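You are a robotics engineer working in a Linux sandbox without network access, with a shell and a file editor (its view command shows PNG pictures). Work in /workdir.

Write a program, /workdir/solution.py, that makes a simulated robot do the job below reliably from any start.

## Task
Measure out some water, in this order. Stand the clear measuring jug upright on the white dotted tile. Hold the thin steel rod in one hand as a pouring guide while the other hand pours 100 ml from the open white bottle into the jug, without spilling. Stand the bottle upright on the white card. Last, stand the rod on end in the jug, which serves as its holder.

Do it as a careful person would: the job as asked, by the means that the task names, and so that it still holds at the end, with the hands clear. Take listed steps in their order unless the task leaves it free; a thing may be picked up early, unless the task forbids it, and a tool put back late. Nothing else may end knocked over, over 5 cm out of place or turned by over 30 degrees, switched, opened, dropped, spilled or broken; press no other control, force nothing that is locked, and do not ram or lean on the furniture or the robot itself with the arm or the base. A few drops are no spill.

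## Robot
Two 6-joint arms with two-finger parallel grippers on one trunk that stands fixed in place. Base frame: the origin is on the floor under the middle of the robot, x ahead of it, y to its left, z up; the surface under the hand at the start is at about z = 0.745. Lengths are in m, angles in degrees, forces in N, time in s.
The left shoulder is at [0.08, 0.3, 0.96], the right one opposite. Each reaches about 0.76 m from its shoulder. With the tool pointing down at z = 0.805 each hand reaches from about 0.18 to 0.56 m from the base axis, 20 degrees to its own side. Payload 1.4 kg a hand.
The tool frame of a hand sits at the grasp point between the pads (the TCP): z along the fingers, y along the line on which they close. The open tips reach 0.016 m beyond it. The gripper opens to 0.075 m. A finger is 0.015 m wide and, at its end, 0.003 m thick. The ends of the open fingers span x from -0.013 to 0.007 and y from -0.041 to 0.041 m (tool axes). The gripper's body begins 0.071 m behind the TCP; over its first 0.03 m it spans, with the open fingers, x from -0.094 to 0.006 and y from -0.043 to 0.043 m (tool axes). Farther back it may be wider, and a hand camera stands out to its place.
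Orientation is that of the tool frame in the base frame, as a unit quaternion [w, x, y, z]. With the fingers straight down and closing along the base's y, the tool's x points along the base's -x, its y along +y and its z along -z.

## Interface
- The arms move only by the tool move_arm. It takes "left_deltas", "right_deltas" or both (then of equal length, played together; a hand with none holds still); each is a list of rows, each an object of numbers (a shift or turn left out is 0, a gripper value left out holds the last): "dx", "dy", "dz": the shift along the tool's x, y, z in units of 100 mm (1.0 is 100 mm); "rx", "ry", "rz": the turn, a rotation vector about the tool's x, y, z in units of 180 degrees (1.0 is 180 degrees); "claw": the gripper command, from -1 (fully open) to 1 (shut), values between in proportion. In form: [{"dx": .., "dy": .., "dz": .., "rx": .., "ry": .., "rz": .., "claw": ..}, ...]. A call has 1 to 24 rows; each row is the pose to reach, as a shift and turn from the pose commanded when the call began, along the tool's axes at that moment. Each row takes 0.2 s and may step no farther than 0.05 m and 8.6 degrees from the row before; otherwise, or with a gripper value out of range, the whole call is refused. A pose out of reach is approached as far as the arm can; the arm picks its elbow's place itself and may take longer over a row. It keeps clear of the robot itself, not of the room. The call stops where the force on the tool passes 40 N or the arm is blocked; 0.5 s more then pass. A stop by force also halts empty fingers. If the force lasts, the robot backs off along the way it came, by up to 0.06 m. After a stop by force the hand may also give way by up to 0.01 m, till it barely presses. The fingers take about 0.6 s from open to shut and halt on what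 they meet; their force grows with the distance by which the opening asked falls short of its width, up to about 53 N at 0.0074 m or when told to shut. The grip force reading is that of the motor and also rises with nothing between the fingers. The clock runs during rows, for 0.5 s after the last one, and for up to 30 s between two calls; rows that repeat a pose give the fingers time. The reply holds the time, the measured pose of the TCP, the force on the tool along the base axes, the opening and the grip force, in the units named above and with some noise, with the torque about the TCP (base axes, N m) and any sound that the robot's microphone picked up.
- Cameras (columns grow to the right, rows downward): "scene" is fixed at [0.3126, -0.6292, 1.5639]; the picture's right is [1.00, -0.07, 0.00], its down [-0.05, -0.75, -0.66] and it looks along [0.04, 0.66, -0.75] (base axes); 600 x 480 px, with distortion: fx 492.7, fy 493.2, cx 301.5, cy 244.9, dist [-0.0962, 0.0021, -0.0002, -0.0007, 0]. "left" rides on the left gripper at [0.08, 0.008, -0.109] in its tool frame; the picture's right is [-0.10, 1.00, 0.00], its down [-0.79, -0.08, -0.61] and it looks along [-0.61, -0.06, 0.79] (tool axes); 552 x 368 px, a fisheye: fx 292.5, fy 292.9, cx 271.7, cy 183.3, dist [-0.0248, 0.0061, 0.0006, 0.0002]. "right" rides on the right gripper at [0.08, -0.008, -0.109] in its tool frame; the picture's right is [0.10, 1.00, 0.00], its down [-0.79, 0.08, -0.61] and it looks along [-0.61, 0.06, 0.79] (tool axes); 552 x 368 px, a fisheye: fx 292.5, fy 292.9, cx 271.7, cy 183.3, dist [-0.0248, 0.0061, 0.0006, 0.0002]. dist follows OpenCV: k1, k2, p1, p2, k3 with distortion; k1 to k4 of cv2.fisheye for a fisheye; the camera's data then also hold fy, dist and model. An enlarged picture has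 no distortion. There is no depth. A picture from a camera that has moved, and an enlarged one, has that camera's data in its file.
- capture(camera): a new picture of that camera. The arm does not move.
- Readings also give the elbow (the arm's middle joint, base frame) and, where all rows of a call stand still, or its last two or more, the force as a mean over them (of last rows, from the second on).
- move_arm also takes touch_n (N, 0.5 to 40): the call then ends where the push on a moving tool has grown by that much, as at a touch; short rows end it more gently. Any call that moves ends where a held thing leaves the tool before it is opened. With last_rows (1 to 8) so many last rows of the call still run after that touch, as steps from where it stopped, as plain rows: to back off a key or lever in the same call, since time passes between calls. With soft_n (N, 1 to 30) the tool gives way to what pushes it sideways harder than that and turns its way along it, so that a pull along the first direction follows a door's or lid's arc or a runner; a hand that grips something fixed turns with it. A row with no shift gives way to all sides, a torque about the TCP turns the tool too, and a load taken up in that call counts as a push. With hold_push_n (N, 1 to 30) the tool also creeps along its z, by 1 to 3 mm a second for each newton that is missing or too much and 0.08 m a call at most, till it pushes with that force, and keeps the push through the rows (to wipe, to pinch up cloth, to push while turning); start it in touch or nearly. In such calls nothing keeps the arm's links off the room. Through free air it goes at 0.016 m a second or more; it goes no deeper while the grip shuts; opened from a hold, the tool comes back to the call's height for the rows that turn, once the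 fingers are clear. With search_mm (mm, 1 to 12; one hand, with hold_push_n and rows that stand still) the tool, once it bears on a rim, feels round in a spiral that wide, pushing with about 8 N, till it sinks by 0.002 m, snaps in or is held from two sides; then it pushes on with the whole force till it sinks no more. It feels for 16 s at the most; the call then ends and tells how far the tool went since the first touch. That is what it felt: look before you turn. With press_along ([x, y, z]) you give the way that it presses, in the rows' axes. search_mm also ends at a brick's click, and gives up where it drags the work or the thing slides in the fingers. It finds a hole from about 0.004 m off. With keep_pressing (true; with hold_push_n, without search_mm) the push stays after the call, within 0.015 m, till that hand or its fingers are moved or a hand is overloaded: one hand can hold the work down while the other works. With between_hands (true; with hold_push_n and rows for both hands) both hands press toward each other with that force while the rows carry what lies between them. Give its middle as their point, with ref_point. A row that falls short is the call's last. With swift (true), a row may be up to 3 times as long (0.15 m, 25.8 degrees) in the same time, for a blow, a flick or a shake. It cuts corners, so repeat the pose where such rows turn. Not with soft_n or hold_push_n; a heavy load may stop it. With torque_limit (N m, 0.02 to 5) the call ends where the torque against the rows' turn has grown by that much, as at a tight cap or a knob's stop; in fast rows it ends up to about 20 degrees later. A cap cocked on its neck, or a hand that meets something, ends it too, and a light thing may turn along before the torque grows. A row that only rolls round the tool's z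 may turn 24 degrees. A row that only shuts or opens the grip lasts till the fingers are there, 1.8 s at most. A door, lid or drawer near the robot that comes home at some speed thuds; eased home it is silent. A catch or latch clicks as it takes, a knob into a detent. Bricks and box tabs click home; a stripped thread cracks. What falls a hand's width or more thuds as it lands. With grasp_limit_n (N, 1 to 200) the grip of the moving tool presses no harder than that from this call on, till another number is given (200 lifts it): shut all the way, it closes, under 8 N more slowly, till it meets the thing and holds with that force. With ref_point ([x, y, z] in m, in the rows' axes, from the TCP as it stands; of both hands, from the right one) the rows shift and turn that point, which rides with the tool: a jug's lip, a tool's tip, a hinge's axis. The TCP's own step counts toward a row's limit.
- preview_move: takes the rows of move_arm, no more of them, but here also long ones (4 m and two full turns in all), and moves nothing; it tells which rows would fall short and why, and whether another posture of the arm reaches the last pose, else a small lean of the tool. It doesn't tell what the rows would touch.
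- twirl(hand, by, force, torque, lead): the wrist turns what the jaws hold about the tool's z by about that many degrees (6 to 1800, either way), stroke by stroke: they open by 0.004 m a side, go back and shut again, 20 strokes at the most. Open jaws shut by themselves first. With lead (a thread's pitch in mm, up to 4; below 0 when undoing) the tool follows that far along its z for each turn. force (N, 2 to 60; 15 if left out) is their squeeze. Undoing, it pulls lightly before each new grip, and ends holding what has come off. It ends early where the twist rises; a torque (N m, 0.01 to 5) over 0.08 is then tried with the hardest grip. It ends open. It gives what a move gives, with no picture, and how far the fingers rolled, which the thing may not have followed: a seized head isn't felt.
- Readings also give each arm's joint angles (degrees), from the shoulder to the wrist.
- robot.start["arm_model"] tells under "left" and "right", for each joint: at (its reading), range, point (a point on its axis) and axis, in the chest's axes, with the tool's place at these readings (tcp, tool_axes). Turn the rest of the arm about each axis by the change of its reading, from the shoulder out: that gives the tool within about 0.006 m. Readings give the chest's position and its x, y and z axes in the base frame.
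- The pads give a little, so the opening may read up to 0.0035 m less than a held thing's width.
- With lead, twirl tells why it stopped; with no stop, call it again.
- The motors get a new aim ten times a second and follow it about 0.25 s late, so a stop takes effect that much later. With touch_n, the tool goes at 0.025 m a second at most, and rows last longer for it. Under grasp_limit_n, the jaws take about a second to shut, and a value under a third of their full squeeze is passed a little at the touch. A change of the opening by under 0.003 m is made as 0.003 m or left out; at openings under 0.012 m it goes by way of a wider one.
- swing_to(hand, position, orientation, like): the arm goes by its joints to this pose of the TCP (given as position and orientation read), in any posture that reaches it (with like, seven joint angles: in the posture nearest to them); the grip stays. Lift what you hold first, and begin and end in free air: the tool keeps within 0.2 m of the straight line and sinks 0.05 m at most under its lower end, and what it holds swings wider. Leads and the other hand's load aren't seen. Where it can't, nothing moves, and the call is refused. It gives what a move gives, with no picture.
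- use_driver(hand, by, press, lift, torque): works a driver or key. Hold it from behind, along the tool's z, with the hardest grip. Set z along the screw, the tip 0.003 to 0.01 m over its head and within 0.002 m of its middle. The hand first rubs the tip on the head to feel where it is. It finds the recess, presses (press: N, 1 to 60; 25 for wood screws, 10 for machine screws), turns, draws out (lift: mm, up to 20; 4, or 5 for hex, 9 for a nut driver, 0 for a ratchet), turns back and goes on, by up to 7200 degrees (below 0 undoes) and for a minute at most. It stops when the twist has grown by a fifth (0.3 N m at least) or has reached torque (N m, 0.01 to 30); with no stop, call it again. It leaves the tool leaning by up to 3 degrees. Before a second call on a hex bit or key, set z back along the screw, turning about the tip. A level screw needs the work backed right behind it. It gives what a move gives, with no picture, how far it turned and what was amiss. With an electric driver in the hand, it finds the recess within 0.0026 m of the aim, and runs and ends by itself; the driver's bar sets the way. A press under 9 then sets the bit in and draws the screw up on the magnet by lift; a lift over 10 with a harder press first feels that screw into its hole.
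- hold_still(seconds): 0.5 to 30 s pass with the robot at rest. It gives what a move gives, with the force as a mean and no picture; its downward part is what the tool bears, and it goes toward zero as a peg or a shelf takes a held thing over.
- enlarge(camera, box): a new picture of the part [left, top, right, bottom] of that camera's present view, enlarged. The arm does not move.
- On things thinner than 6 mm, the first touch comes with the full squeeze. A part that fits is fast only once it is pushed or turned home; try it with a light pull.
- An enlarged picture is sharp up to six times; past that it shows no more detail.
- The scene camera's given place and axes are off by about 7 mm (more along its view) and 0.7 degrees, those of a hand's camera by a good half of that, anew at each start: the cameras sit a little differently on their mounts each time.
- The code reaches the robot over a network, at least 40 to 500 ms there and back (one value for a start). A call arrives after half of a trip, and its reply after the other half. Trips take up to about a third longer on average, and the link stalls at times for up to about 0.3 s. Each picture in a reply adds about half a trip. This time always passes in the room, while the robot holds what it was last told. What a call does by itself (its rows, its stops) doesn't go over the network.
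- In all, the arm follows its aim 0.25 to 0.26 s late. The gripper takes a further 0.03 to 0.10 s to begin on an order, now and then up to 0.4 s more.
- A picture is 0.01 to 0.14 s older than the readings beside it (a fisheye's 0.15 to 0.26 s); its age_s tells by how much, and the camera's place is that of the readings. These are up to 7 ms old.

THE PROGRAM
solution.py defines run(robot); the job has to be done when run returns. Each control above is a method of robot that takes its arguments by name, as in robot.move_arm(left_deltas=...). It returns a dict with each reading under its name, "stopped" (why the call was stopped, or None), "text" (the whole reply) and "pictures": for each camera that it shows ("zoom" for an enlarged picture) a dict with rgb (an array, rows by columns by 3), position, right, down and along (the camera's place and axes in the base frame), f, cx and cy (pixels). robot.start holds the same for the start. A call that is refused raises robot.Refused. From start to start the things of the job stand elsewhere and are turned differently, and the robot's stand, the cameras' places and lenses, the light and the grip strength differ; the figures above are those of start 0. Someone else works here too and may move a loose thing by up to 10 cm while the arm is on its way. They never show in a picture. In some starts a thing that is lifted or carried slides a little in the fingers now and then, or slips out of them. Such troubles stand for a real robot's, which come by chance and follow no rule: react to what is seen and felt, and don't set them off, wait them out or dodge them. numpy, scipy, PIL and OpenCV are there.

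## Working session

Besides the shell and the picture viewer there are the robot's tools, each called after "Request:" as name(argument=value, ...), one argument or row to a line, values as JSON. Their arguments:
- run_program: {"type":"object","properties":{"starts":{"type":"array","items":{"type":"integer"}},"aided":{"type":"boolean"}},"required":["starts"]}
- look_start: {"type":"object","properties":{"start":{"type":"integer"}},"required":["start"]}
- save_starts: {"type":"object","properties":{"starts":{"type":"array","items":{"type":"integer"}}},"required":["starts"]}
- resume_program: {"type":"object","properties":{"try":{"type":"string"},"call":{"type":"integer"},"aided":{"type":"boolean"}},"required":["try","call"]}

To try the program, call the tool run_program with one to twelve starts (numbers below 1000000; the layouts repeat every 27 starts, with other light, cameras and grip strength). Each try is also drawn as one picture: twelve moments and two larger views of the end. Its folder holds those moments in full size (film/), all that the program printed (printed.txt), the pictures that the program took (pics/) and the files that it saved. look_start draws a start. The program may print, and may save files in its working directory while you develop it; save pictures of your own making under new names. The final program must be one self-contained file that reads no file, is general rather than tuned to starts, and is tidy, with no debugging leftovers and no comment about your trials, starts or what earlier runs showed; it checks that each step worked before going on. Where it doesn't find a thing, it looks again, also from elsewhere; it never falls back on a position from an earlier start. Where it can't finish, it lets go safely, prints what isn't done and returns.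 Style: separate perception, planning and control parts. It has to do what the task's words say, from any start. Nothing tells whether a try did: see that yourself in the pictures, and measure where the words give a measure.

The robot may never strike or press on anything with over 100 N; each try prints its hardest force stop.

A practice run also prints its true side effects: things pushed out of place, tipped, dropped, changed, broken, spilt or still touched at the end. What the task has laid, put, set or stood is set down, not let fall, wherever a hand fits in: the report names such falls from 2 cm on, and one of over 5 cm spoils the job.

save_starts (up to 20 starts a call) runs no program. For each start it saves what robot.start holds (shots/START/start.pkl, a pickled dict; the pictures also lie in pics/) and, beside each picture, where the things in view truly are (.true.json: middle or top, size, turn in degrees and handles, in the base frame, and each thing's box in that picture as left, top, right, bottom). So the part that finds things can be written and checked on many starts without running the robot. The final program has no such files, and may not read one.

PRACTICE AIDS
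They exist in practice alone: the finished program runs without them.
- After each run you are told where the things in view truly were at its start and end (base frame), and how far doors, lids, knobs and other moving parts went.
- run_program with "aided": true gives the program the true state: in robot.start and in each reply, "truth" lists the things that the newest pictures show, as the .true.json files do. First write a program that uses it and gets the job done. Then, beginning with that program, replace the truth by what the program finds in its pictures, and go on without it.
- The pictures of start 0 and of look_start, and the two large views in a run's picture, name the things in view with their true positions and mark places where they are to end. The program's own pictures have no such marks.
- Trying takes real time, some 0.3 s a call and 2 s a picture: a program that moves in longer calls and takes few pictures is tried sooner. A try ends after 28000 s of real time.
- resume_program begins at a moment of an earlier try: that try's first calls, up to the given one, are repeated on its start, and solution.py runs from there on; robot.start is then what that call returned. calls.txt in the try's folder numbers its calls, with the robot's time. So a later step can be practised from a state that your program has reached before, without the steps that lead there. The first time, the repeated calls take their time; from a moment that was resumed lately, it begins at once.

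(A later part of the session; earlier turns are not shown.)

View /workdir/runs/013_start6/film.png

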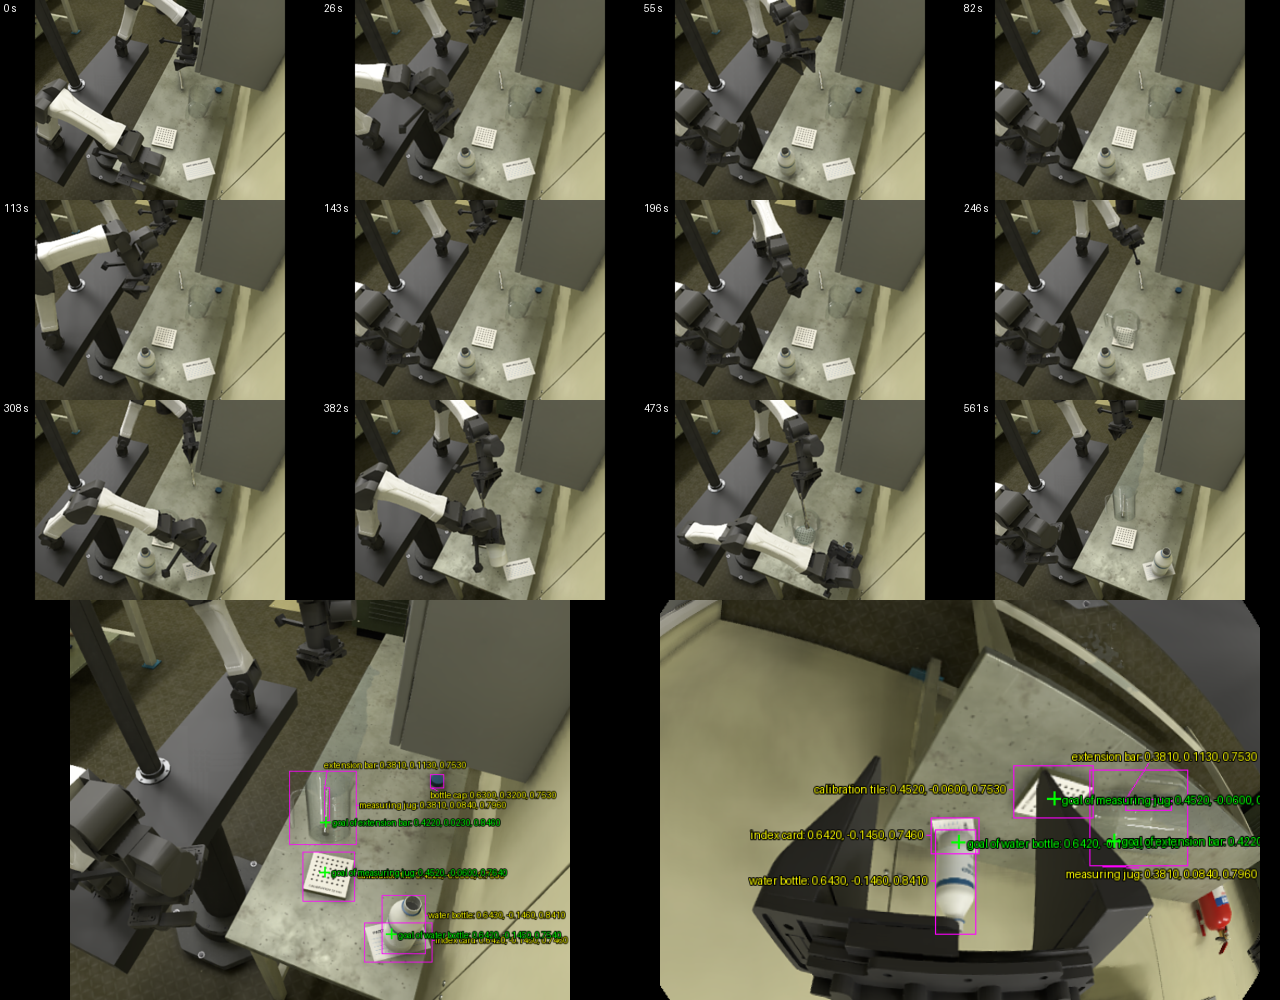

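```bash
cd /workdir; wc -l src/* solution.py | tail -20; grep -v '^  t ' runs/013_start6/printed.txt; grep -v '^  t ' runs/013_start2/printed.txt | sed -n '8,40p'
```

```text
    21 src/00_head.py
   117 src/10_geometry.py
   136 src/20_model.py
    66 src/25_things.py
   107 src/30_views.py
   108 src/32_tile.py
    94 src/34_outlines.py
   190 src/36_finding.py
    61 src/38_water.py
   233 src/40_planning.py
   253 src/44_moves.py
   145 src/50_control.py
   250 src/54_cell.py
   179 src/60_task.py
  2030 solution.py
  3990 total
[131 t143 v64] calibrate 20 1.2 0.7
[131 t143 v64] tile [ 0.0115 -0.0069  0.    ] err [0. 0. 8.] yaw 7/7 tilt 0.0/0
[131 t143 v64] find bottle 26 0.66 err [-2.  1.  0.] yaw 0/175 tilt 0.0/0
[131 t143 v64] find card 26 0.81 err [-3. -1.  1.] yaw 33/33 tilt 0.0/0
[131 t143 v64] find rod 26 0.53 err [-6.  4. -2.] yaw -68/113 tilt 91.6/0
[131 t143 v64] find jug 26 0.40 err [21. 13.  1.] yaw 0/-111 tilt 0.0/0
[131 t143 v64]   turn 0.33 err [ 2. -1.  1.] yaw -111/-111 tilt 0.0/0
[134 t170 v66] tile [ 0.0115 -0.0069  0.    ] err [2. 1. 8.] yaw 7/7 tilt 0.0/0
[144 t187 v72] find jug 6 0.41 err [3. 2. 1.] yaw -111/-111 tilt 0.0/0
[144 t187 v72]   turn 0.39 err [2. 3. 1.] yaw -114/-111 tilt 0.0/0
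[145 t190 v72] grip left (0.035,) 0.035 0.1 [-0.5, 1.2, 1.8]
[153 t202 v75] find jug 1 0.31 err [23. 16.  1.] yaw 0/-111 tilt 0.0/0
[160 t211 v75] grip left (0, 200) 0.0057 51.7 [0.7, 0.3, 0.3]
[162 t213 v76] in hand jug 0.28 change [-0.4  1.4  1.7] [ 0.1 -0.3 -1. ] err [ 5.  2. -1.] yaw -113/-112 tilt 1.3/2
[169 t221 v79] in hand jug 0.36 change [ 0.2  0.9 -0.5] [-0.  -0.4  0.4] err [ 1. -2. -2.] yaw 172/175 tilt 1.7/2
[176 t230 v79] grip left (0.035,) 0.0346 0.1 [-0.8, 0.5, -0.2]
[188 t253 v85] find jug 6 0.45 err [2. 1. 0.] yaw 172/175 tilt 0.0/0
[188 t253 v85]   turn 0.25 err [2. 0. 0.] yaw 174/175 tilt 0.0/0
[191 t256 v87] tile [ 0.0115 -0.0069  0.    ] err [ 1. -1.  8.] yaw 7/7 tilt 0.0/0
[198 t268 v91] find rod 4 0.52 err [ 3. -3.  0.] yaw 122/124 tilt 91.6/90
[209 t281 v97] find rod 4 0.52 err [10.  5.  0.] yaw 124/124 tilt 91.6/90
[210 t284 v97] grip left (0.03,) 0.0296 0.0 [1.7, 0.4, -2.5]
[212 t286 v98] find rod 1 0.51 err [7. 9. 0.] yaw -56/124 tilt 91.6/90
[216 t294 v98] grip left (0, 1.5) 0.011 5.5 [-1.9, -1.0, 2.0]
[219 t302 v98] grip left (0,) 0.0103 52.1 [0.4, 0.2, -1.0]
[221 t303 v99] in hand rod 0.57 change [-5.6 -0.4  1.9] [ 0.3 -2.2 -0. ] err [6. 3. 2.] yaw 123/125 tilt 50.0/88
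[234 t318 v106] find card 4 0.85 err [-1. -1.  1.] yaw 33/33 tilt 0.0/0
[240 t326 v110] find bottle 4 0.64 err [-2.  1.  0.] yaw 0/175 tilt 0.0/0
[241 t331 v110] grip right (0.075,) 0.0749 0.1 [2.8, -1.9, -0.3]
[249 t342 v113] find bottle 1 0.63 err [1. 2. 0.] yaw 0/175 tilt 0.0/0
[254 t349 v113] grip right (0, 200) 0.0673 51.7 [-0.8, 0.5, -0.3]
[261 t354 v116] in hand bottle 0.46 change [-0.7  0.9  0.6] [-0.3 -0.8  0.3] err [-1.  2.  1.] yaw -0/175 tilt 3.8/5
[269 t368 v119] in hand rod 0.42 change [-0.5 -1.9 10.3] [ 0.2 -0.5  0. ] err [ 3. -3. -8.] yaw 131/129 tilt 32.2/65
[274 t376 v120] in hand bottle 0.42 change [-0.2  0.2 -0.1] [-0.4  0.4  0.2] err [-1.  3.  2.] yaw 129/-126 tilt 3.2/4
gauge dots 31
final 94.10306396543395
[350 t476 v149] in hand bottle 0.32 change [ 1.7 -0.2  0.6] [-0.5  0.7 -0.5] err [-0. -1.  1.] yaw 120/-135 tilt 3.8/4
[359 t488 v149] grip right (0.075,) 0.0749 0.1 [0.2, -0.1, 0.3]
[372 t504 v155] find bottle 4 0.63 err [-1. -0.  0.] yaw 120/-140 tilt 0.0/0
[378 t512 v159] find card 4 0.48 err [-1. -1.  1.] yaw 33/34 tilt 0.0/0
[385 t520 v162] in hand rod 0.45 change [-1.5  0.9  4.5] [-0.3 -0.5  0. ] err [  6.  -4. -13.] yaw 130/128 tilt 33.7/63
[390 t531 v164] in hand rod 0.42 change [-13.3   2.1  11. ] [-0.2 -5.1  0. ] err [  1. -15. -23.] yaw 107/122 tilt 26.3/116
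[398 t543 v164] grip left (0.024,) 0.0239 0.0 [-1.9, 2.2, 2.2]
real time 761 cpu 56 calls 411 pictures 171
[140 t219 v69] tile [ 0.0091 -0.0023  0.    ] err [-0. -0.  8.] yaw -33/-33 tilt 0.0/0
[159 t245 v79] find jug 6 0.35 err [0. 2. 1.] yaw -103/-102 tilt 0.0/0
[159 t245 v79]   turn 0.40 err [1. 2. 1.] yaw -102/-102 tilt 0.0/0
[160 t249 v79] grip left (0.035,) 0.035 0.0 [2.4, -1.1, -0.2]
[168 t263 v82] find jug 1 0.47 err [4. 6. 1.] yaw -102/-102 tilt 0.0/0
[177 t278 v82] grip left (0, 200) 0.009 59.4 [4.6, -2.0, 0.7]
[179 t280 v83] in hand jug 0.31 change [  5.7   7.1 -13.6] [0.2 4.8 3. ] err [4. 2. 0.] yaw -104/-113 tilt 7.7/2
[181 t285 v84] in hand jug 0.30 change [-5.4 -9.7  8. ] [ 1.3 -4.7 -3.7] err [-0. -9.  2.] yaw 174/164 tilt 3.5/4
[190 t300 v84] grip left (0.035,) 0.0348 0.2 [-2.3, 2.7, 0.8]
[211 t334 v94] find jug 6 0.41 err [ 1. -0.  1.] yaw 172/163 tilt 0.0/0
[211 t334 v94]   turn 0.25 err [1. 2. 1.] yaw 163/163 tilt 0.0/0
[220 t350 v98] tile [ 0.0091 -0.0023  0.    ] err [-1. -0.  8.] yaw -33/-33 tilt 0.0/0
[232 t371 v104] find rod 4 0.52 err [-5. -3. -2.] yaw 129/129 tilt 91.6/0
[233 t375 v104] grip left (0.03,) 0.0298 0.1 [-3.4, 1.7, -1.4]
[236 t383 v105] find rod 1 0.50 err [ 1.  1. -2.] yaw -51/129 tilt 91.6/0
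[244 t399 v105] grip left (0, 1.5) 0.0115 2.2 [0.2, -0.2, 3.4]
[248 t409 v105] grip left (0,) 0.0101 52.6 [1.4, 0.5, -2.8]
[250 t411 v106] in hand rod 0.50 change [-6.  -1.1  2.7] [ 0.4 -2.4 -0. ] err [0. 1. 1.] yaw 128/128 tilt 50.4/42
[256 t420 v110] find card 4 0.78 err [1. 0. 1.] yaw 91/92 tilt 0.0/0
[262 t433 v114] find bottle 4 0.63 err [-1. -1.  0.] yaw 0/-85 tilt 0.0/0
[263 t438 v114] grip right (0.075,) 0.075 0.1 [0.7, 1.8, 1.4]
[265 t444 v115] find bottle 1 0.39 err [-3. -2.  0.] yaw 0/-85 tilt 0.0/0
[272 t456 v115] grip right (0, 200) 0.0656 59.0 [-1.5, 0.5, 0.8]
[274 t458 v116] in hand bottle 0.33 change [-4.1 -0.2  1.9] [ 0.  -1.3  0.1] err [-1.  2.  3.] yaw -0/-86 tilt 2.4/3
[277 t467 v117] in hand rod 0.43 change [-2.7 -0.6 14.3] [-0.5 -0.   0. ] err [  4.  -4. -13.] yaw 112/110 tilt 24.7/98
[289 t485 v120] in hand bottle 0.35 change [ 1.  -0.6 -1.4] [ 0.5  1.7 -1. ] err [-2.  4.  3.] yaw 129/-54 tilt 3.8/4
gauge dots 35
final 91.98854286381498
[369 t624 v151] in hand bottle 0.34 change [ 7.6 -0.3 -0.9] [ 0.1  7.5 -0.9] err [ 3. 10. -4.] yaw 120/-64 tilt 8.6/3
[377 t638 v151] grip right (0.075,) 0.075 0.1 [1.5, -0.2, 0.9]
[384 t649 v155] find bottle 4 0.51 err [-0.  2.  0.] yaw 120/-64 tilt 0.0/0
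[391 t663 v159] find card 4 0.51 err [ 1. -1.  1.] yaw 92/92 tilt 0.0/0
[398 t675 v162] in hand rod 0.49 change [-4.7  0.2 10.7] [-0.3 -1.5  0. ] err [  8.  -7. -23.] yaw 115/112 tilt 25.8/98
```

```bash
cd /workdir && ls && wc -l src/*.py && cat mk.sh && cat src/00_head.py src/10_geometry.py src/20_model.py src/25_things.py
```

```text
dev
exp
mk.sh
pics
runs
shots
solution.py
src
start0
   21 src/00_head.py
  117 src/10_geometry.py
  136 src/20_model.py
   66 src/25_things.py
  107 src/30_views.py
  108 src/32_tile.py
   94 src/34_outlines.py
  190 src/36_finding.py
   61 src/38_water.py
  233 src/40_planning.py
  253 src/44_moves.py
  145 src/50_control.py
  250 src/54_cell.py
  179 src/60_task.py
 1960 total
#!/bin/bash
# usage: mk.sh [extra files...]  -> solution.py (dev build with recorder)
cd /workdir; cat src/[0-6]*.py "$@" dev/rec.py > solution.py; python3 -c "import ast;ast.parse(open('solution.py').read())"
"""Measure 100 ml of water into a jug, with a steel rod as a pouring guide.

Parts: geometry, arm model, perception, planning, control, and the job itself.
Lengths are in metres and angles in radians; poses are 4 x 4 matrices in the base frame.
"""
import math
from dataclasses import dataclass, field

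import cv2
import numpy as np
from scipy import ndimage
from scipy.optimize import least_squares
from scipy.spatial.transform import Rotation

rad = np.radians


class Trouble(Exception):
    """A step did not work out."""


# ======================================================================================
# Geometry
# ======================================================================================

UP = np.array([0.0, 0.0, 1.0])
X, Y, Z = 0, 1, 2


def norm(v):
    return np.linalg.norm(v, axis=-1)


def unit(v):
    v = np.asarray(v, float)
    return v / np.maximum(norm(v), 1e-12)[..., None]


def wrap(angle):
    return (angle + math.pi) % (2 * math.pi) - math.pi


def heading(angle):
    """Level unit vector(s) at this angle from the x axis."""
    return np.stack([np.cos(angle), np.sin(angle), np.zeros_like(angle, float)], -1)


def shift(v):
    v = np.asarray(v, float)
    out = np.broadcast_to(np.eye(4), v.shape[:-1] + (4, 4)).copy()
    out[..., :3, 3] = v
    return out


def turn(axis, angle):
    """Rotation(s) about a coordinate axis."""
    out = np.broadcast_to(np.eye(4), np.shape(angle) + (4, 4)).copy()
    j, k = (axis + 1) % 3, (axis + 2) % 3
    out[..., j, j] = out[..., k, k] = np.cos(angle)
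    out[..., k, j] = np.sin(angle)
    out[..., j, k] = -np.sin(angle)
    return out


def twist(rotation_vector, translation=(0.0, 0.0, 0.0)):
    out = shift(translation)
    out[..., :3, :3] = Rotation.from_rotvec(np.array(rotation_vector, float)).as_matrix()
    return out


def rotation_vector(pose):
    return Rotation.from_matrix(pose[..., :3, :3]).as_rotvec()


def yaw_of(pose):
    return math.atan2(pose[1, 0], pose[0, 0])


def tilt_of(pose):
    """Angle of the pose's z axis from the vertical."""
    return np.arccos(np.clip(pose[..., 2, 2], -1, 1))


def raised(pose, height):
    return shift(height * UP) @ pose


def backed(pose, distance):
    return pose @ shift(-distance * UP)


def inverse(pose):
    return np.linalg.inv(pose)


def apply(pose, points):
    return np.asarray(points, float) @ pose[:3, :3].T + pose[:3, 3]


def difference(a, b):
    """Turn and shift that take pose b to pose a, along the base axes."""
    return rotation_vector(a @ inverse(b)), a[..., :3, 3] - b[..., :3, 3]


def blend(a, b, share):
    (spin, way), share = difference(b, a), np.asarray(share)[..., None]
    out = twist(spin * share, 0 * way * share) @ a
    out[..., :3, 3] = a[..., :3, 3] + way * share
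    return out


def line(a, b, step=0.01, swing=rad(3)):
    """Poses along the straight way from a to b, without a itself."""
    spin, way = difference(b, a)
    count = max(1, math.ceil(max(norm(way) / step, norm(spin) / swing)))
    return blend(a, b, np.arange(1, count + 1) / count)


def polyline(poses, step=0.01, swing=rad(3)):
    return np.concatenate([line(a, b, step, swing) for a, b in zip(poses, poses[1:])])


def grid(*axes):
    """All combinations of the given values, one flat array for each axis."""
    return [a.ravel() for a in np.meshgrid(*axes, indexing="ij")]


def ring(centre, radius, count=24):
    return np.asarray(centre, float) + radius * heading(np.arange(count) * 2 * math.pi / count)


def sheet(pose, reach, step):
    """Square array of points in the xy plane of this pose."""
    ticks = np.arange(-round(reach / step), round(reach / step) + 1) * step
    x, y = np.meshgrid(ticks, ticks)
    return apply(pose, np.stack([x, y, 0 * x], -1))


# ======================================================================================
# Arm model
# ======================================================================================

SIDES = {"left": 1, "right": -1}
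FULL_GAP = 0.075
# Joints: base yaw, shoulder, elbow, wrist pitch, wrist yaw, roll.
JOINT_PLACES = np.array([[0, 0, 0], [0.02, 0, 0], [0, 0, 0.264], [0.245, 0, 0.06], [0.074, 0, 0], [0, 0, 0]])
JOINT_AXES = (Z, Y, Y, Y, Z, X)
JOINT_ZEROS = np.array([0, 0, math.pi / 2, 0, 0, 0])
# The limits keep away from the stretched elbow and from the wrist's singular posture.
JOINT_LOW = rad([-140, -84, 34, -85, -77, -116])
JOINT_HIGH = rad([140, 114, 171, 85, 77, 116])
FLANGE_TO_TOOL = turn(Y, math.pi / 2) @ shift([0.044, 0, 0.1663])
LINK_MASSES = ((1, (0, 0, 0.13), 1.4), (2, (0.12, 0, 0.055), 1.0), (3, (0.06, 0, 0.05), 0.45),
               (4, (0, 0, 0), 0.4), (5, (-0.044, 0, -0.1), 0.7))
JOINT_FLEX = rad([0, 0.036, 0, 0.39, 0, 0])  # per N m
JOINT_PLAY = rad([0, 0.21, 0.2, 0.12, 0.17, 0])
# Expected size of the errors: base turn and shift, joint zeros, camera turn and shift.
ERROR_SIZES = np.r_[rad([0.3, 1, 0.6]), 0.014, 0.004, 0.004, rad([0.1, 0.6, 0.8, 3, 2, 3]),
                    rad([0.3, 0.3, 0.3]), 0.003, 0.003, 0.005]


def tool_pose(position, azimuth, pitch, roll=0.0):
    """Tool that points towards the azimuth, pitched down; at roll 0 its camera is on the lower side."""
    return shift(position) @ turn(Z, azimuth) @ turn(Y, pitch) @ turn(X, roll) @ turn(Y, math.pi / 2)


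def link_frames(base, joints):
    """Frames of the six links, the last being the tool: (..., 6, 4, 4)."""
    joints = np.asarray(joints) - JOINT_ZEROS
    frames, frame = [], base
    for i in range(6):
        frame = frame @ shift(JOINT_PLACES[i]) @ turn(JOINT_AXES[i], joints[..., i])
        frames.append(frame)
    frames[-1] = frames[-1] @ FLANGE_TO_TOOL
    return np.stack(frames, -3)


def solve_joints(base, tool):
    """Closed-form inverse kinematics with the elbow up; NaN where the arm is too short."""
    flange = inverse(base) @ tool @ inverse(FLANGE_TO_TOOL)
    yaw = np.arctan2(flange[..., 1, 3], flange[..., 0, 3])
    flange = turn(Z, -yaw) @ flange
    pitch = np.arctan2(-flange[..., 2, 0], flange[..., 0, 0])
    wrist_yaw = np.arcsin(np.clip(flange[..., 1, 0], -1, 1))
    rest = turn(Z, -wrist_yaw) @ turn(Y, -pitch) @ flange
    roll = np.arctan2(rest[..., 2, 1], rest[..., 1, 1])
    out = flange[..., 0, 3] - JOINT_PLACES[1, 0] - JOINT_PLACES[4, 0] * np.cos(pitch)
    high = flange[..., 2, 3] + JOINT_PLACES[4, 0] * np.sin(pitch)
    upper, fore = norm(JOINT_PLACES[2]), norm(JOINT_PLACES[3])
    cosine = (out ** 2 + high ** 2 - upper ** 2 - fore ** 2) / (2 * upper * fore)
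    bend = np.arccos(np.where(np.abs(cosine) <= 1, cosine, np.nan))
    shoulder = np.arctan2(out, high) - np.arctan2(fore * np.sin(bend), upper + fore * np.cos(bend))
    elbow = bend + math.atan2(JOINT_PLACES[3, 2], JOINT_PLACES[3, 0])
    return np.stack([yaw, shoulder, elbow, wrap(pitch - shoulder - elbow + math.pi / 2), wrist_yaw, roll], -1)


class ArmModel:
    """Relates what an arm reads to where it truly is."""

    def __init__(self, name, camera_mount):
        self.name = name
        self.read_base = shift([0.06, 0.3 * SIDES[name], 0.96])
        self.read_mount = camera_mount
        self.set_errors(np.zeros(len(ERROR_SIZES)))

    def set_errors(self, errors):
        self.errors = errors
        self.base = self.read_base @ twist(errors[0:3], errors[3:6])
        self.zeros = errors[6:12]
        self.mount = self.read_mount @ twist(errors[12:15], errors[15:18])

    def sag(self, joints):
        frames = link_frames(self.read_base, joints)
        torque = np.zeros(np.shape(joints))
        for link, centre, mass in LINK_MASSES:
            place = frames[..., link, :3, :3] @ np.array(centre, float) + frames[..., link, :3, 3]
            for i in range(1, min(link, 4) + 1):
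                moment = np.cross(place - frames[..., i, :3, 3], -9.81 * mass * UP)
                torque[..., i] += (moment * frames[..., i, :3, JOINT_AXES[i]]).sum(-1)
        return JOINT_FLEX * torque + JOINT_PLAY * np.tanh(torque / 0.08)

    def true_joints(self, read_tool):
        joints = solve_joints(self.read_base, read_tool)
        return joints + self.zeros + self.sag(joints)

    def read_tool(self, joints):
        joints = joints - self.zeros
        return link_frames(self.read_base, joints - self.sag(joints))[..., 5, :, :]

    def frames(self, joints):
        return link_frames(self.base, joints)

    def tool(self, joints):
        return self.frames(joints)[..., 5, :, :]

    def solve(self, tool):
        return solve_joints(self.base, tool)

    def slack(self, joints):
        """Angle left to the nearest joint limit; negative if out of reach."""
        joints = joints - self.zeros
        return np.nan_to_num(np.minimum(joints - JOINT_LOW, JOINT_HIGH - joints).min(-1), nan=-1.0)


def calibrate(models, sightings):
    """Fit the arms' errors to sightings of the tile's dots, each a view and the pose found in it.

    Returns the pose of the dots, up to a half turn, and each sighting's misfit.
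    """
    first = sightings[0][1]
    joints, in_camera = [], []
    for view, pose in sightings:
        read = solve_joints(view.model.read_base, view.read_tool)
        joints.append(read + view.model.sag(read))
        in_camera.append(inverse(view.pose) @ pose @ turn(Z, 0.0 if pose[:3, 0] @ first[:3, 0] > 0 else math.pi))
    joints, in_camera = np.array(joints), np.array(in_camera)

    def dots_pose(values):
        return shift([values[-3], values[-2], TILE_TOP]) @ turn(Z, values[-1])

    def misfits(values):
        rows = np.zeros((len(sightings), 6))
        for model, errors in zip(models, values[:-3].reshape(len(models), -1)):
            model.set_errors(errors * ERROR_SIZES)
            own = np.array([view.model is model for view, _ in sightings])
            spin, way = difference(model.tool(joints[own] + model.zeros) @ model.mount @ in_camera[own], dots_pose(values))
            rows[own] = np.c_[spin / rad(0.13), way / 0.0007]
        return rows

    guess = np.r_[np.zeros(len(ERROR_SIZES) * len(models)), first[:2, 3], yaw_of(first)]
    values = least_squares(lambda v: np.r_[misfits(v).ravel(), v[:-3]], guess, x_scale="jac").x
    return dots_pose(values), np.sqrt((misfits(values) ** 2).mean(1))


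# ======================================================================================
# The things. Each has its frame at the middle of its foot, with z upward when it stands.
# ======================================================================================

BENCH, BENCH_DEPTH = 0.745, 0.42
TILE_TOP = BENCH + 0.016
CARD_TOP = BENCH + 0.002
CARD_HALF = np.array([0.0635, 0.038])
CAP_RADIUS = 0.018

# The jug's x axis points to its handle.
JUG_HEIGHT, JUG_FLOOR, JUG_FOOT, JUG_RIM = 0.145, 0.003, 0.0495, 0.06
JUG_TAPER = math.atan2(JUG_RIM - JUG_FOOT, JUG_HEIGHT)
JUG_OUTLINE = np.array([(0, 0), (JUG_FOOT, 0), (JUG_RIM, JUG_HEIGHT)])
JUG_FITTINGS = np.array([(-0.06, 0, 0.136, 0.012), (0.068, 0, 0.133, 0.011), (0.082, 0, 0.133, 0.011)]
                        + [(0.094, 0, z, 0.012) for z in np.linspace(0.038, 0.128, 7)])

BOTTLE_HEIGHT, BOTTLE_RADIUS, BOTTLE_LIP = 0.188, 0.034, 0.014
BOTTLE_BALLS = np.array([(0, 0, z, 0.035) for z in np.linspace(0.035, 0.124, 5)]
                        + [(0, 0, 0.15, 0.022), (0, 0, 0.172, 0.018)]
                        + [(0.024 * math.cos(a), 0.024 * math.sin(a), 0.011, 0.011) for a in np.arange(8) * math.pi / 4])

# The rod's foot is its thick end.
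ROD_LENGTH, ROD_FOOT, ROD_RADIUS = 0.15, 0.009, 0.0055
ROD_PINCH, PAD_DEPTH = 0.13, 0.0095  # where along it the rod is pinched, and how far beyond the TCP
ROD_BALLS = np.array([(0, 0, z, 0.01 if z < 0.03 else 0.0065) for z in np.linspace(0.007, 0.145, 18)])


def jug_radius(height):
    return JUG_FOOT + height * math.tan(JUG_TAPER)


JUG_BALLS = np.vstack([JUG_FITTINGS, [(*point, 0.012) for z in (0.012, 0.05, 0.09, 0.133)
                                      for point in ring([0, 0, z], jug_radius(z) - 0.01, 14)]])
HEIGHTS = {"jug": JUG_HEIGHT, "bottle": BOTTLE_HEIGHT, "rod": ROD_LENGTH}
BALLS = {"jug": JUG_BALLS, "bottle": BOTTLE_BALLS, "rod": ROD_BALLS}


def lying_rod(middle, yaw):
    """Pose of the rod on the bench, with its thin end towards the yaw."""
    pose = turn(Z, yaw) @ shift([0, 0, BENCH + 0.0074]) @ turn(Y, rad(91.6)) @ shift([0, 0, -ROD_LENGTH / 2])
    pose[..., :2, 3] += np.asarray(middle)[..., :2]
    return pose


def middle_of(name, pose):
    return apply(pose, HEIGHTS.get(name, 0) / 2 * UP)


def placed(pose, balls):
    return np.c_[apply(pose, balls[:, :3]), balls[:, 3]]


@dataclass
class Scene:
    """Where things were last seen."""
    bench_edge: float = 0.19
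    poses: dict = field(default_factory=dict)

    def __getitem__(self, name):
        return self.poses[name]

    def place(self, name):
        return self.poses[name][:3, 3]
```

```bash
cd /workdir && cat src/30_views.py src/32_tile.py src/34_outlines.py
```

```text
# ======================================================================================
# Perception: pictures
# ======================================================================================

def gripper_outlines(gap):
    """Convex pieces of the gripper that its own camera sees, in the tool frame."""
    pieces = [[(x, y, z) for x in (-0.094, 0.006) for y in (-0.047, 0.047) for z in (-0.1, -0.062)]]
    for side in (-1, 1):
        shape = [(0.006, 0, 0.016), (-0.008, 0, 0.016), (0.006, 0.005, 0.016), (0.006, 0.011, -0.012),
                 (0.006, 0.027, -0.048), (0.006, 0.028, -0.07), (0.006, -0.001, -0.07), (-0.05, -0.001, -0.04)]
        pieces.append([(x, side * (gap / 2 + y), z) for x, y, z in shape])
    return [np.array(piece) for piece in pieces]


class View:
    """A picture from a hand's camera, with the camera's true pose."""

    def __init__(self, picture, model, gap):
        self.rgb = picture["rgb"]
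        self.size = np.array(self.rgb.shape[1::-1])
        self.focal = np.array([picture["f"], picture.get("fy", picture["f"])])
        self.centre = np.array([picture["cx"], picture["cy"]])
        self.fisheye = np.array(picture["dist"], float) if picture.get("model") == "fisheye" else None
        self.model, self.gap, self.fields = model, gap, {}
        self.read_tool = camera_pose(picture) @ inverse(model.read_mount)
        self.locate()

    def locate(self):
        self.tool = self.model.tool(self.model.true_joints(self.read_tool))
        self.pose = self.tool @ self.model.mount
        self.eye = self.pose[:3, 3]
        self.free = np.ones(self.rgb.shape[:2], np.uint8)
        for piece in gripper_outlines(self.gap):
            self.hide(apply(self.tool, piece), 0.002)

    def hide(self, points, margin=0.0):
        """Mark the convex outline of these points as not to be used."""
        pixels = self.project(points)
        if np.isfinite(pixels).all():
            outline = cv2.convexHull(np.clip(pixels, -5000, 5000).astype(np.int32))
            width = round(2 * margin * self.focal[0] / norm(points.mean(0) - self.eye))
            cv2.fillConvexPoly(self.free, outline, 0)
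            cv2.polylines(self.free, [outline], True, 0, max(1, min(width, 100)))

    def project(self, points):
        local = (np.asarray(points, float) - self.eye) @ self.pose[:3, :3]
        if self.fisheye is None:
            scale = 1 / np.where(local[..., 2] > 0.005, local[..., 2], np.nan)
        else:
            off_axis = norm(local[..., :2]) + 1e-12
            angle = np.arctan2(off_axis, local[..., 2])
            scale = angle * np.polyval([*self.fisheye[::-1], 1], np.minimum(angle, 1.6) ** 2) / off_axis
        return self.centre + self.focal * local[..., :2] * scale[..., None]

    def normalised(self, pixels):
        flat = (np.asarray(pixels, float).reshape(-1, 2) - self.centre) / self.focal
        if self.fisheye is None:
            return flat
        return cv2.fisheye.undistortPoints(flat[:, None], np.eye(3), self.fisheye)[:, 0]

    def rays(self, pixels):
        flat = self.normalised(pixels)
        return unit(np.c_[flat, np.ones(len(flat))] @ self.pose[:3, :3].T)

    def on_level(self, pixels, height):
        rays = self.rays(pixels)
        return self.eye + rays * ((height - self.eye[2]) / rays[:, 2:])

    def usable(self, pixels):
        inside = ((pixels >= 1) & (pixels <= self.size - 2)).all(-1)
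        if self.fisheye is not None:
            inside &= norm(pixels - self.centre) < 1.02 * self.focal[0]
        index = np.where(inside[..., None], pixels + 0.5, 0).astype(int)
        return inside & (self.free[index[..., 1], index[..., 0]] > 0)

    def box_round(self, points):
        """Square part of this picture that holds the points, as far as they are in it."""
        pixels = np.clip(self.project(points), 0, self.size)
        low, high = np.nanmin(pixels, 0), np.nanmax(pixels, 0)
        side = int(np.clip((high - low).max(), self.size[0] / 6, self.size[1]))
        corner = np.clip((low + high - side) / 2, 0, self.size - side).astype(int)
        return [int(v) for v in (*corner, *(corner + side))]


def camera_pose(picture):
    pose = shift(picture["position"])
    pose[:3, :3] = Rotation.from_matrix(np.array([picture["right"], picture["down"], picture["along"]]).T).as_matrix()
    return pose


def sample(image, pixels):
    """Bilinear look-up in an image at an array of pixel positions."""
    flat = np.nan_to_num(pixels, nan=-1.0).astype(np.float32).reshape(-1, 2)
    count = len(flat)
    flat = np.pad(flat, ((0, -count % 1024), (0, 0))).reshape(-1, 1024, 2)
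    values = cv2.remap(image, flat, None, cv2.INTER_LINEAR, borderMode=cv2.BORDER_REPLICATE)
    return values.reshape((-1,) + image.shape[2:])[:count].reshape(pixels.shape[:-1] + image.shape[2:])


def blur(image, sigma):
    return cv2.GaussianBlur(image, (0, 0), sigma)


def grey(view):
    return view.rgb.astype(np.float32).mean(2)


# ======================================================================================
# Perception: the tile
# ======================================================================================

DOT_PITCH, DOT_RADIUS = 0.012, 0.0023
TILE_DOTS = np.array([[(i - 3) * DOT_PITCH, (j - 2.5) * DOT_PITCH, 0] for i in range(7) for j in range(6)])
TILE_MIDDLE = np.array([0, -0.0085, 0])  # from the middle of the dots, towards the lettering


def dark_spots(view, near, reach=0.12, step=0.0005):
    """Places, level with the tile's top, of spots that look like its dots."""
    points = sheet(shift([near[0], near[1], TILE_TOP]), reach, step)
    pixels = view.project(points)
    light = blur(np.log(sample(grey(view), pixels) + 10), 0.7 * DOT_RADIUS / step)
    xx, yy, xy = (cv2.Sobel(light, cv2.CV_32F, *order, scale=0.25) for order in ((2, 0), (0, 2), (1, 1)))
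    strength = ((xx + yy) / 2 - np.hypot((xx - yy) / 2, xy)) * (DOT_RADIUS / step) ** 2
    peaks = (strength == cv2.dilate(strength, np.ones((13, 13)))) & (strength > 0.03) & view.usable(pixels)
    return points[peaks][np.argsort(-strength[peaks])[:150]]


def dot_lattice(spots):
    """Places of all of TILE_DOTS, up to a half turn, if enough of the spots lie in that pattern."""
    places = spots[:, :2]
    apart = norm(places[:, None] - places)
    for seed in np.argsort(np.abs(np.sort(apart, 1)[:, 1:5] - DOT_PITCH).sum(1))[:15]:
        steps = places[np.argsort(apart[seed])[1:5]] - places[seed]
        areas = steps[0, 0] * steps[:, 1] - steps[0, 1] * steps[:, 0]
        if not 0.6 < areas.max() / DOT_PITCH ** 2 < 1.6:
            continue
        cells = (places - places[seed]) @ np.linalg.inv(np.array([steps[0], steps[areas.argmax()]]))
        for reach, slack in ((1, 0.25), (2, 0.25), (3, 0.15), (6, 0.12), (6, 0.1)):
            whole = np.round(cells)
            fits = (np.abs(cells - whole).max(1) < slack) & (np.abs(whole).max(1) <= reach)
            mapping = cv2.findHomography(places[fits], whole[fits])[0] if fits.sum() >= 6 else None
            if mapping is None:
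                break
            cells = cv2.perspectiveTransform(places[None], mapping)[0]
        else:
            pattern = TILE_DOTS[:, :2] / DOT_PITCH + [3, 2.5]
            trials = np.array([turned + [i, j] for turned in (pattern, pattern[:, ::-1] * [-1, 1])
                               for i in range(-6, 7) for j in range(-6, 7)])
            counts = (norm(trials[:, :, None] - whole[fits]) < 0.1).any(2).sum(1)
            second, best = np.argsort(counts)[-2:]
            if counts[best] >= max(30, counts[second] + 3):
                found = cv2.perspectiveTransform(trials[best][None], np.linalg.inv(mapping))[0]
                return np.c_[found, spots[0, 2] + 0 * found[:, 0]]
    return None


def dot_offsets(image, pixels_of):
    """How far each dot lies from where it is expected, and how dark it is against the tile.

    pixels_of gives the pixels at which points in the frame of the dots are expected.
    """
    window = sheet(np.eye(4), 0.0048, 0.0003).reshape(-1, 3)
    window = window[norm(window) < 0.0048]
    rim = norm(window) > 0.0038
    plane = np.c_[window[:, :2], np.ones(len(window))]
    light = sample(image, pixels_of(TILE_DOTS[:, None] + window))
    dark = 1 - light / np.maximum(light[:, rim] @ np.linalg.pinv(plane[rim]).T @ plane.T, 1)
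    depth = np.percentile(dark, 93, axis=1, keepdims=True)
    weight = np.clip(dark / np.maximum(depth, 1e-3), 0.25, 0.75) - 0.25 + 1e-9
    offsets = weight @ window / weight.sum(1, keepdims=True)
    inside = norm(window - offsets[:, None]) < DOT_RADIUS
    is_round = np.abs(2 * weight - inside).sum(1) < 0.5 * inside.sum(1)
    return offsets, np.where(is_round, depth[:, 0], 0)


def pose_from_dots(view, dots, pixels):
    flat = view.normalised(pixels)
    _, spin, way = cv2.solvePnP(dots, flat, np.eye(3), None, flags=cv2.SOLVEPNP_IPPE)
    spin, way = cv2.solvePnPRefineLM(dots, flat, np.eye(3), None, spin, way)
    return view.pose @ twist(spin.ravel(), way.ravel())


def find_dots(view, near):
    """Pose of the tile's dots, up to a half turn, or None."""
    spots = dark_spots(view, near)
    dots = dot_lattice(spots) if len(spots) >= 30 else None
    if dots is None:
        return None
    pose, image = pose_from_dots(view, TILE_DOTS, view.project(dots)), grey(view)
    for slack in (0.001, 0.0004, 0.00025):
        offsets, depth = dot_offsets(image, lambda points: view.project(apply(pose, points)))
        pixels = view.project(apply(pose, TILE_DOTS + offsets))
        good = (depth > 0.05) & (norm(offsets) < slack) & view.usable(pixels)
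        if good.sum() < 28:
            return None
        pose = pose_from_dots(view, TILE_DOTS[good], pixels[good])
    return pose


def lettering_evidence(view, dots):
    """Positive if the tile reaches farther beyond its dots on the side of TILE_MIDDLE than on the other."""
    strips = np.array([[(x, y, 0) for x in np.linspace(-0.04, 0.04, 17)] for y in (-0.055, 0.055)])
    light = np.median(sample(grey(view), view.project(apply(dots, strips))), 1)
    return math.log((light[0] + 1) / (light[1] + 1))


def tile_from_dots(dots, views, before=None):
    """Pose of the tile's top, given that of its dots up to a half turn, and perhaps where it was before."""
    dots = shift([*dots[:2, 3], TILE_TOP]) @ turn(Z, yaw_of(dots))
    evidence = sum(np.clip(lettering_evidence(view, dots), -0.5, 0.5) for view in views)
    if before is not None and norm(apply(before, -TILE_MIDDLE) - dots[:3, 3]) < 0.006:
        evidence += 2 * before[:3, 0] @ dots[:3, 0]
    return dots @ turn(Z, 0.0 if evidence > 0 else math.pi) @ shift(TILE_MIDDLE)


# ======================================================================================
# Perception: matching the outlines of round things
# ======================================================================================

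def edge_field(view, spread):
    """Direction of the edges as a doubled angle, faint edges counting almost as much as strong ones."""
    if spread not in view.fields:
        light = blur(np.log(grey(view) + 12), 1.0 if view.fisheye is not None else 1.5)
        dx, dy = cv2.Scharr(light, cv2.CV_32F, 1, 0), cv2.Scharr(light, cv2.CV_32F, 0, 1)
        power = dx * dx + dy * dy
        noise = 10 * np.percentile(power[view.free > 0], 35) + 1e-6
        view.fields[spread] = blur(np.dstack([dx * dx - dy * dy, 2 * dx * dy]) / (power + noise)[..., None], spread)
    return view.fields[spread]


@dataclass
class Lathe:
    """A thing that is round about its z axis."""
    sides: tuple  # straight stretches of its outline: radius, height, radius, height, number of points
    rims: tuple = ()  # circles: radius, height, number of points, whether the far half shows too

    def outline(self, eyes):
        """Points (n, m, 3) on the outline seen from these places, and the outline's direction there."""
        distance, azimuth = norm(eyes[:, :2])[:, None], np.arctan2(eyes[:, 1], eyes[:, 0])[:, None]
        points, tangents = [], []
        for r0, z0, r1, z1, count in self.sides:
            slope, share = (r1 - r0) / (z1 - z0), (np.arange(count) + 0.5)[:, None] / count
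            half = np.arccos(np.clip((r0 + slope * (eyes[:, 2:] - z0)) / distance, -1, 1))
            for out in (heading(azimuth - half), heading(azimuth + half)):
                points.append((r0 + share * (r1 - r0)) * out + (z0 + share * (z1 - z0)) * UP)
                tangents.append(np.broadcast_to(slope * out + UP, points[-1].shape))
        for radius, height, count, whole in self.rims:
            angles = azimuth + ((np.arange(count) + 0.5) / count - 0.5) * (2 * math.pi if whole else rad(140))
            points.append(radius * heading(angles) + height * UP)
            tangents.append(heading(angles + math.pi / 2))
        return np.concatenate(points, 1), np.concatenate(tangents, 1)


@dataclass
class Rectangle:
    half: np.ndarray

    def outline(self, eyes):
        corners = np.array([(1, 1, 0), (-1, 1, 0), (-1, -1, 0), (1, -1, 0)]) * [*self.half, 0]
        sides = np.roll(corners, -1, 0) - corners
        points = (corners + np.linspace(0.05, 0.95, 12)[:, None, None] * sides).reshape(-1, 3)
        return np.tile(points, (len(eyes), 1, 1)), np.tile(unit(sides), (len(eyes), 12, 1))


def edge_match(view, points, tangents, blur_size):
    """For each row of points: the summed agreement with the picture's edges, and how many points show."""
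    pixels = view.project(points)
    along = np.nan_to_num(unit(view.project(points + 0.001 * tangents) - pixels))
    spread = blur_size * view.focal[0] / norm(points.reshape(-1, 3).mean(0) - view.eye)
    edges = sample(edge_field(view, max(0.5, 2 ** (round(2 * math.log2(spread)) / 2))), pixels)
    match = edges[..., 0] * (along[..., 1] ** 2 - along[..., 0] ** 2) - edges[..., 1] * 2 * along[..., 0] * along[..., 1]
    shows = view.usable(pixels)
    return (match * shows).sum(-1), shows.sum(-1)


def outline_score(shape, poses, views, blur_size):
    """Mean agreement of the pictures with the shape at each of the poses; what is hidden counts against it."""
    total, shown = 0.0, 0
    for view in views:
        turns, places = poses[:, :3, :3], poses[:, :3, 3]
        points, tangents = shape.outline(((view.eye - places)[:, None] @ turns)[:, 0])
        back = np.swapaxes(turns, 1, 2)
        match, count = edge_match(view, points @ back + places[:, None], tangents @ back, blur_size)
        total, shown = total + match, shown + count
    return total / (shown + 0.25 * points.shape[1] * math.sqrt(len(views)))


def fit(shape, views, guess, reach, frame=None):
    """The pose near the guess at which the shape matches the pictures best, and how well it does.

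    reach tells how far it may turn about, and shift along, the axes of the frame.
    """
    frame = shift(guess[:3, 3]) if frame is None else frame
    random, reach = np.random.default_rng(0), np.array(reach, float)
    count = 40 + 12 * np.count_nonzero(reach) ** 2

    def poses(values):
        return frame @ twist(values[:, :3] * reach[:3], values[:, 3:] * reach[3:]) @ inverse(frame) @ guess

    middle, spread = np.zeros(6), 0.3 * np.eye(6)
    for blur_size in np.geomspace(max(0.001, reach[3:].max() / 4), 0.0005, 11):
        trials = random.multivariate_normal(middle, spread, count)
        scores = outline_score(shape, poses(trials), views, blur_size) - 0.004 * (trials ** 2).sum(1)
        best = trials[np.argsort(-scores)[:count // 8]]
        middle, spread = best.mean(0), 0.25 * spread + 0.9 * np.cov(best.T)
    pose = poses(middle[None])
    return pose[0], outline_score(shape, pose, views, 0.0007)[0]
```

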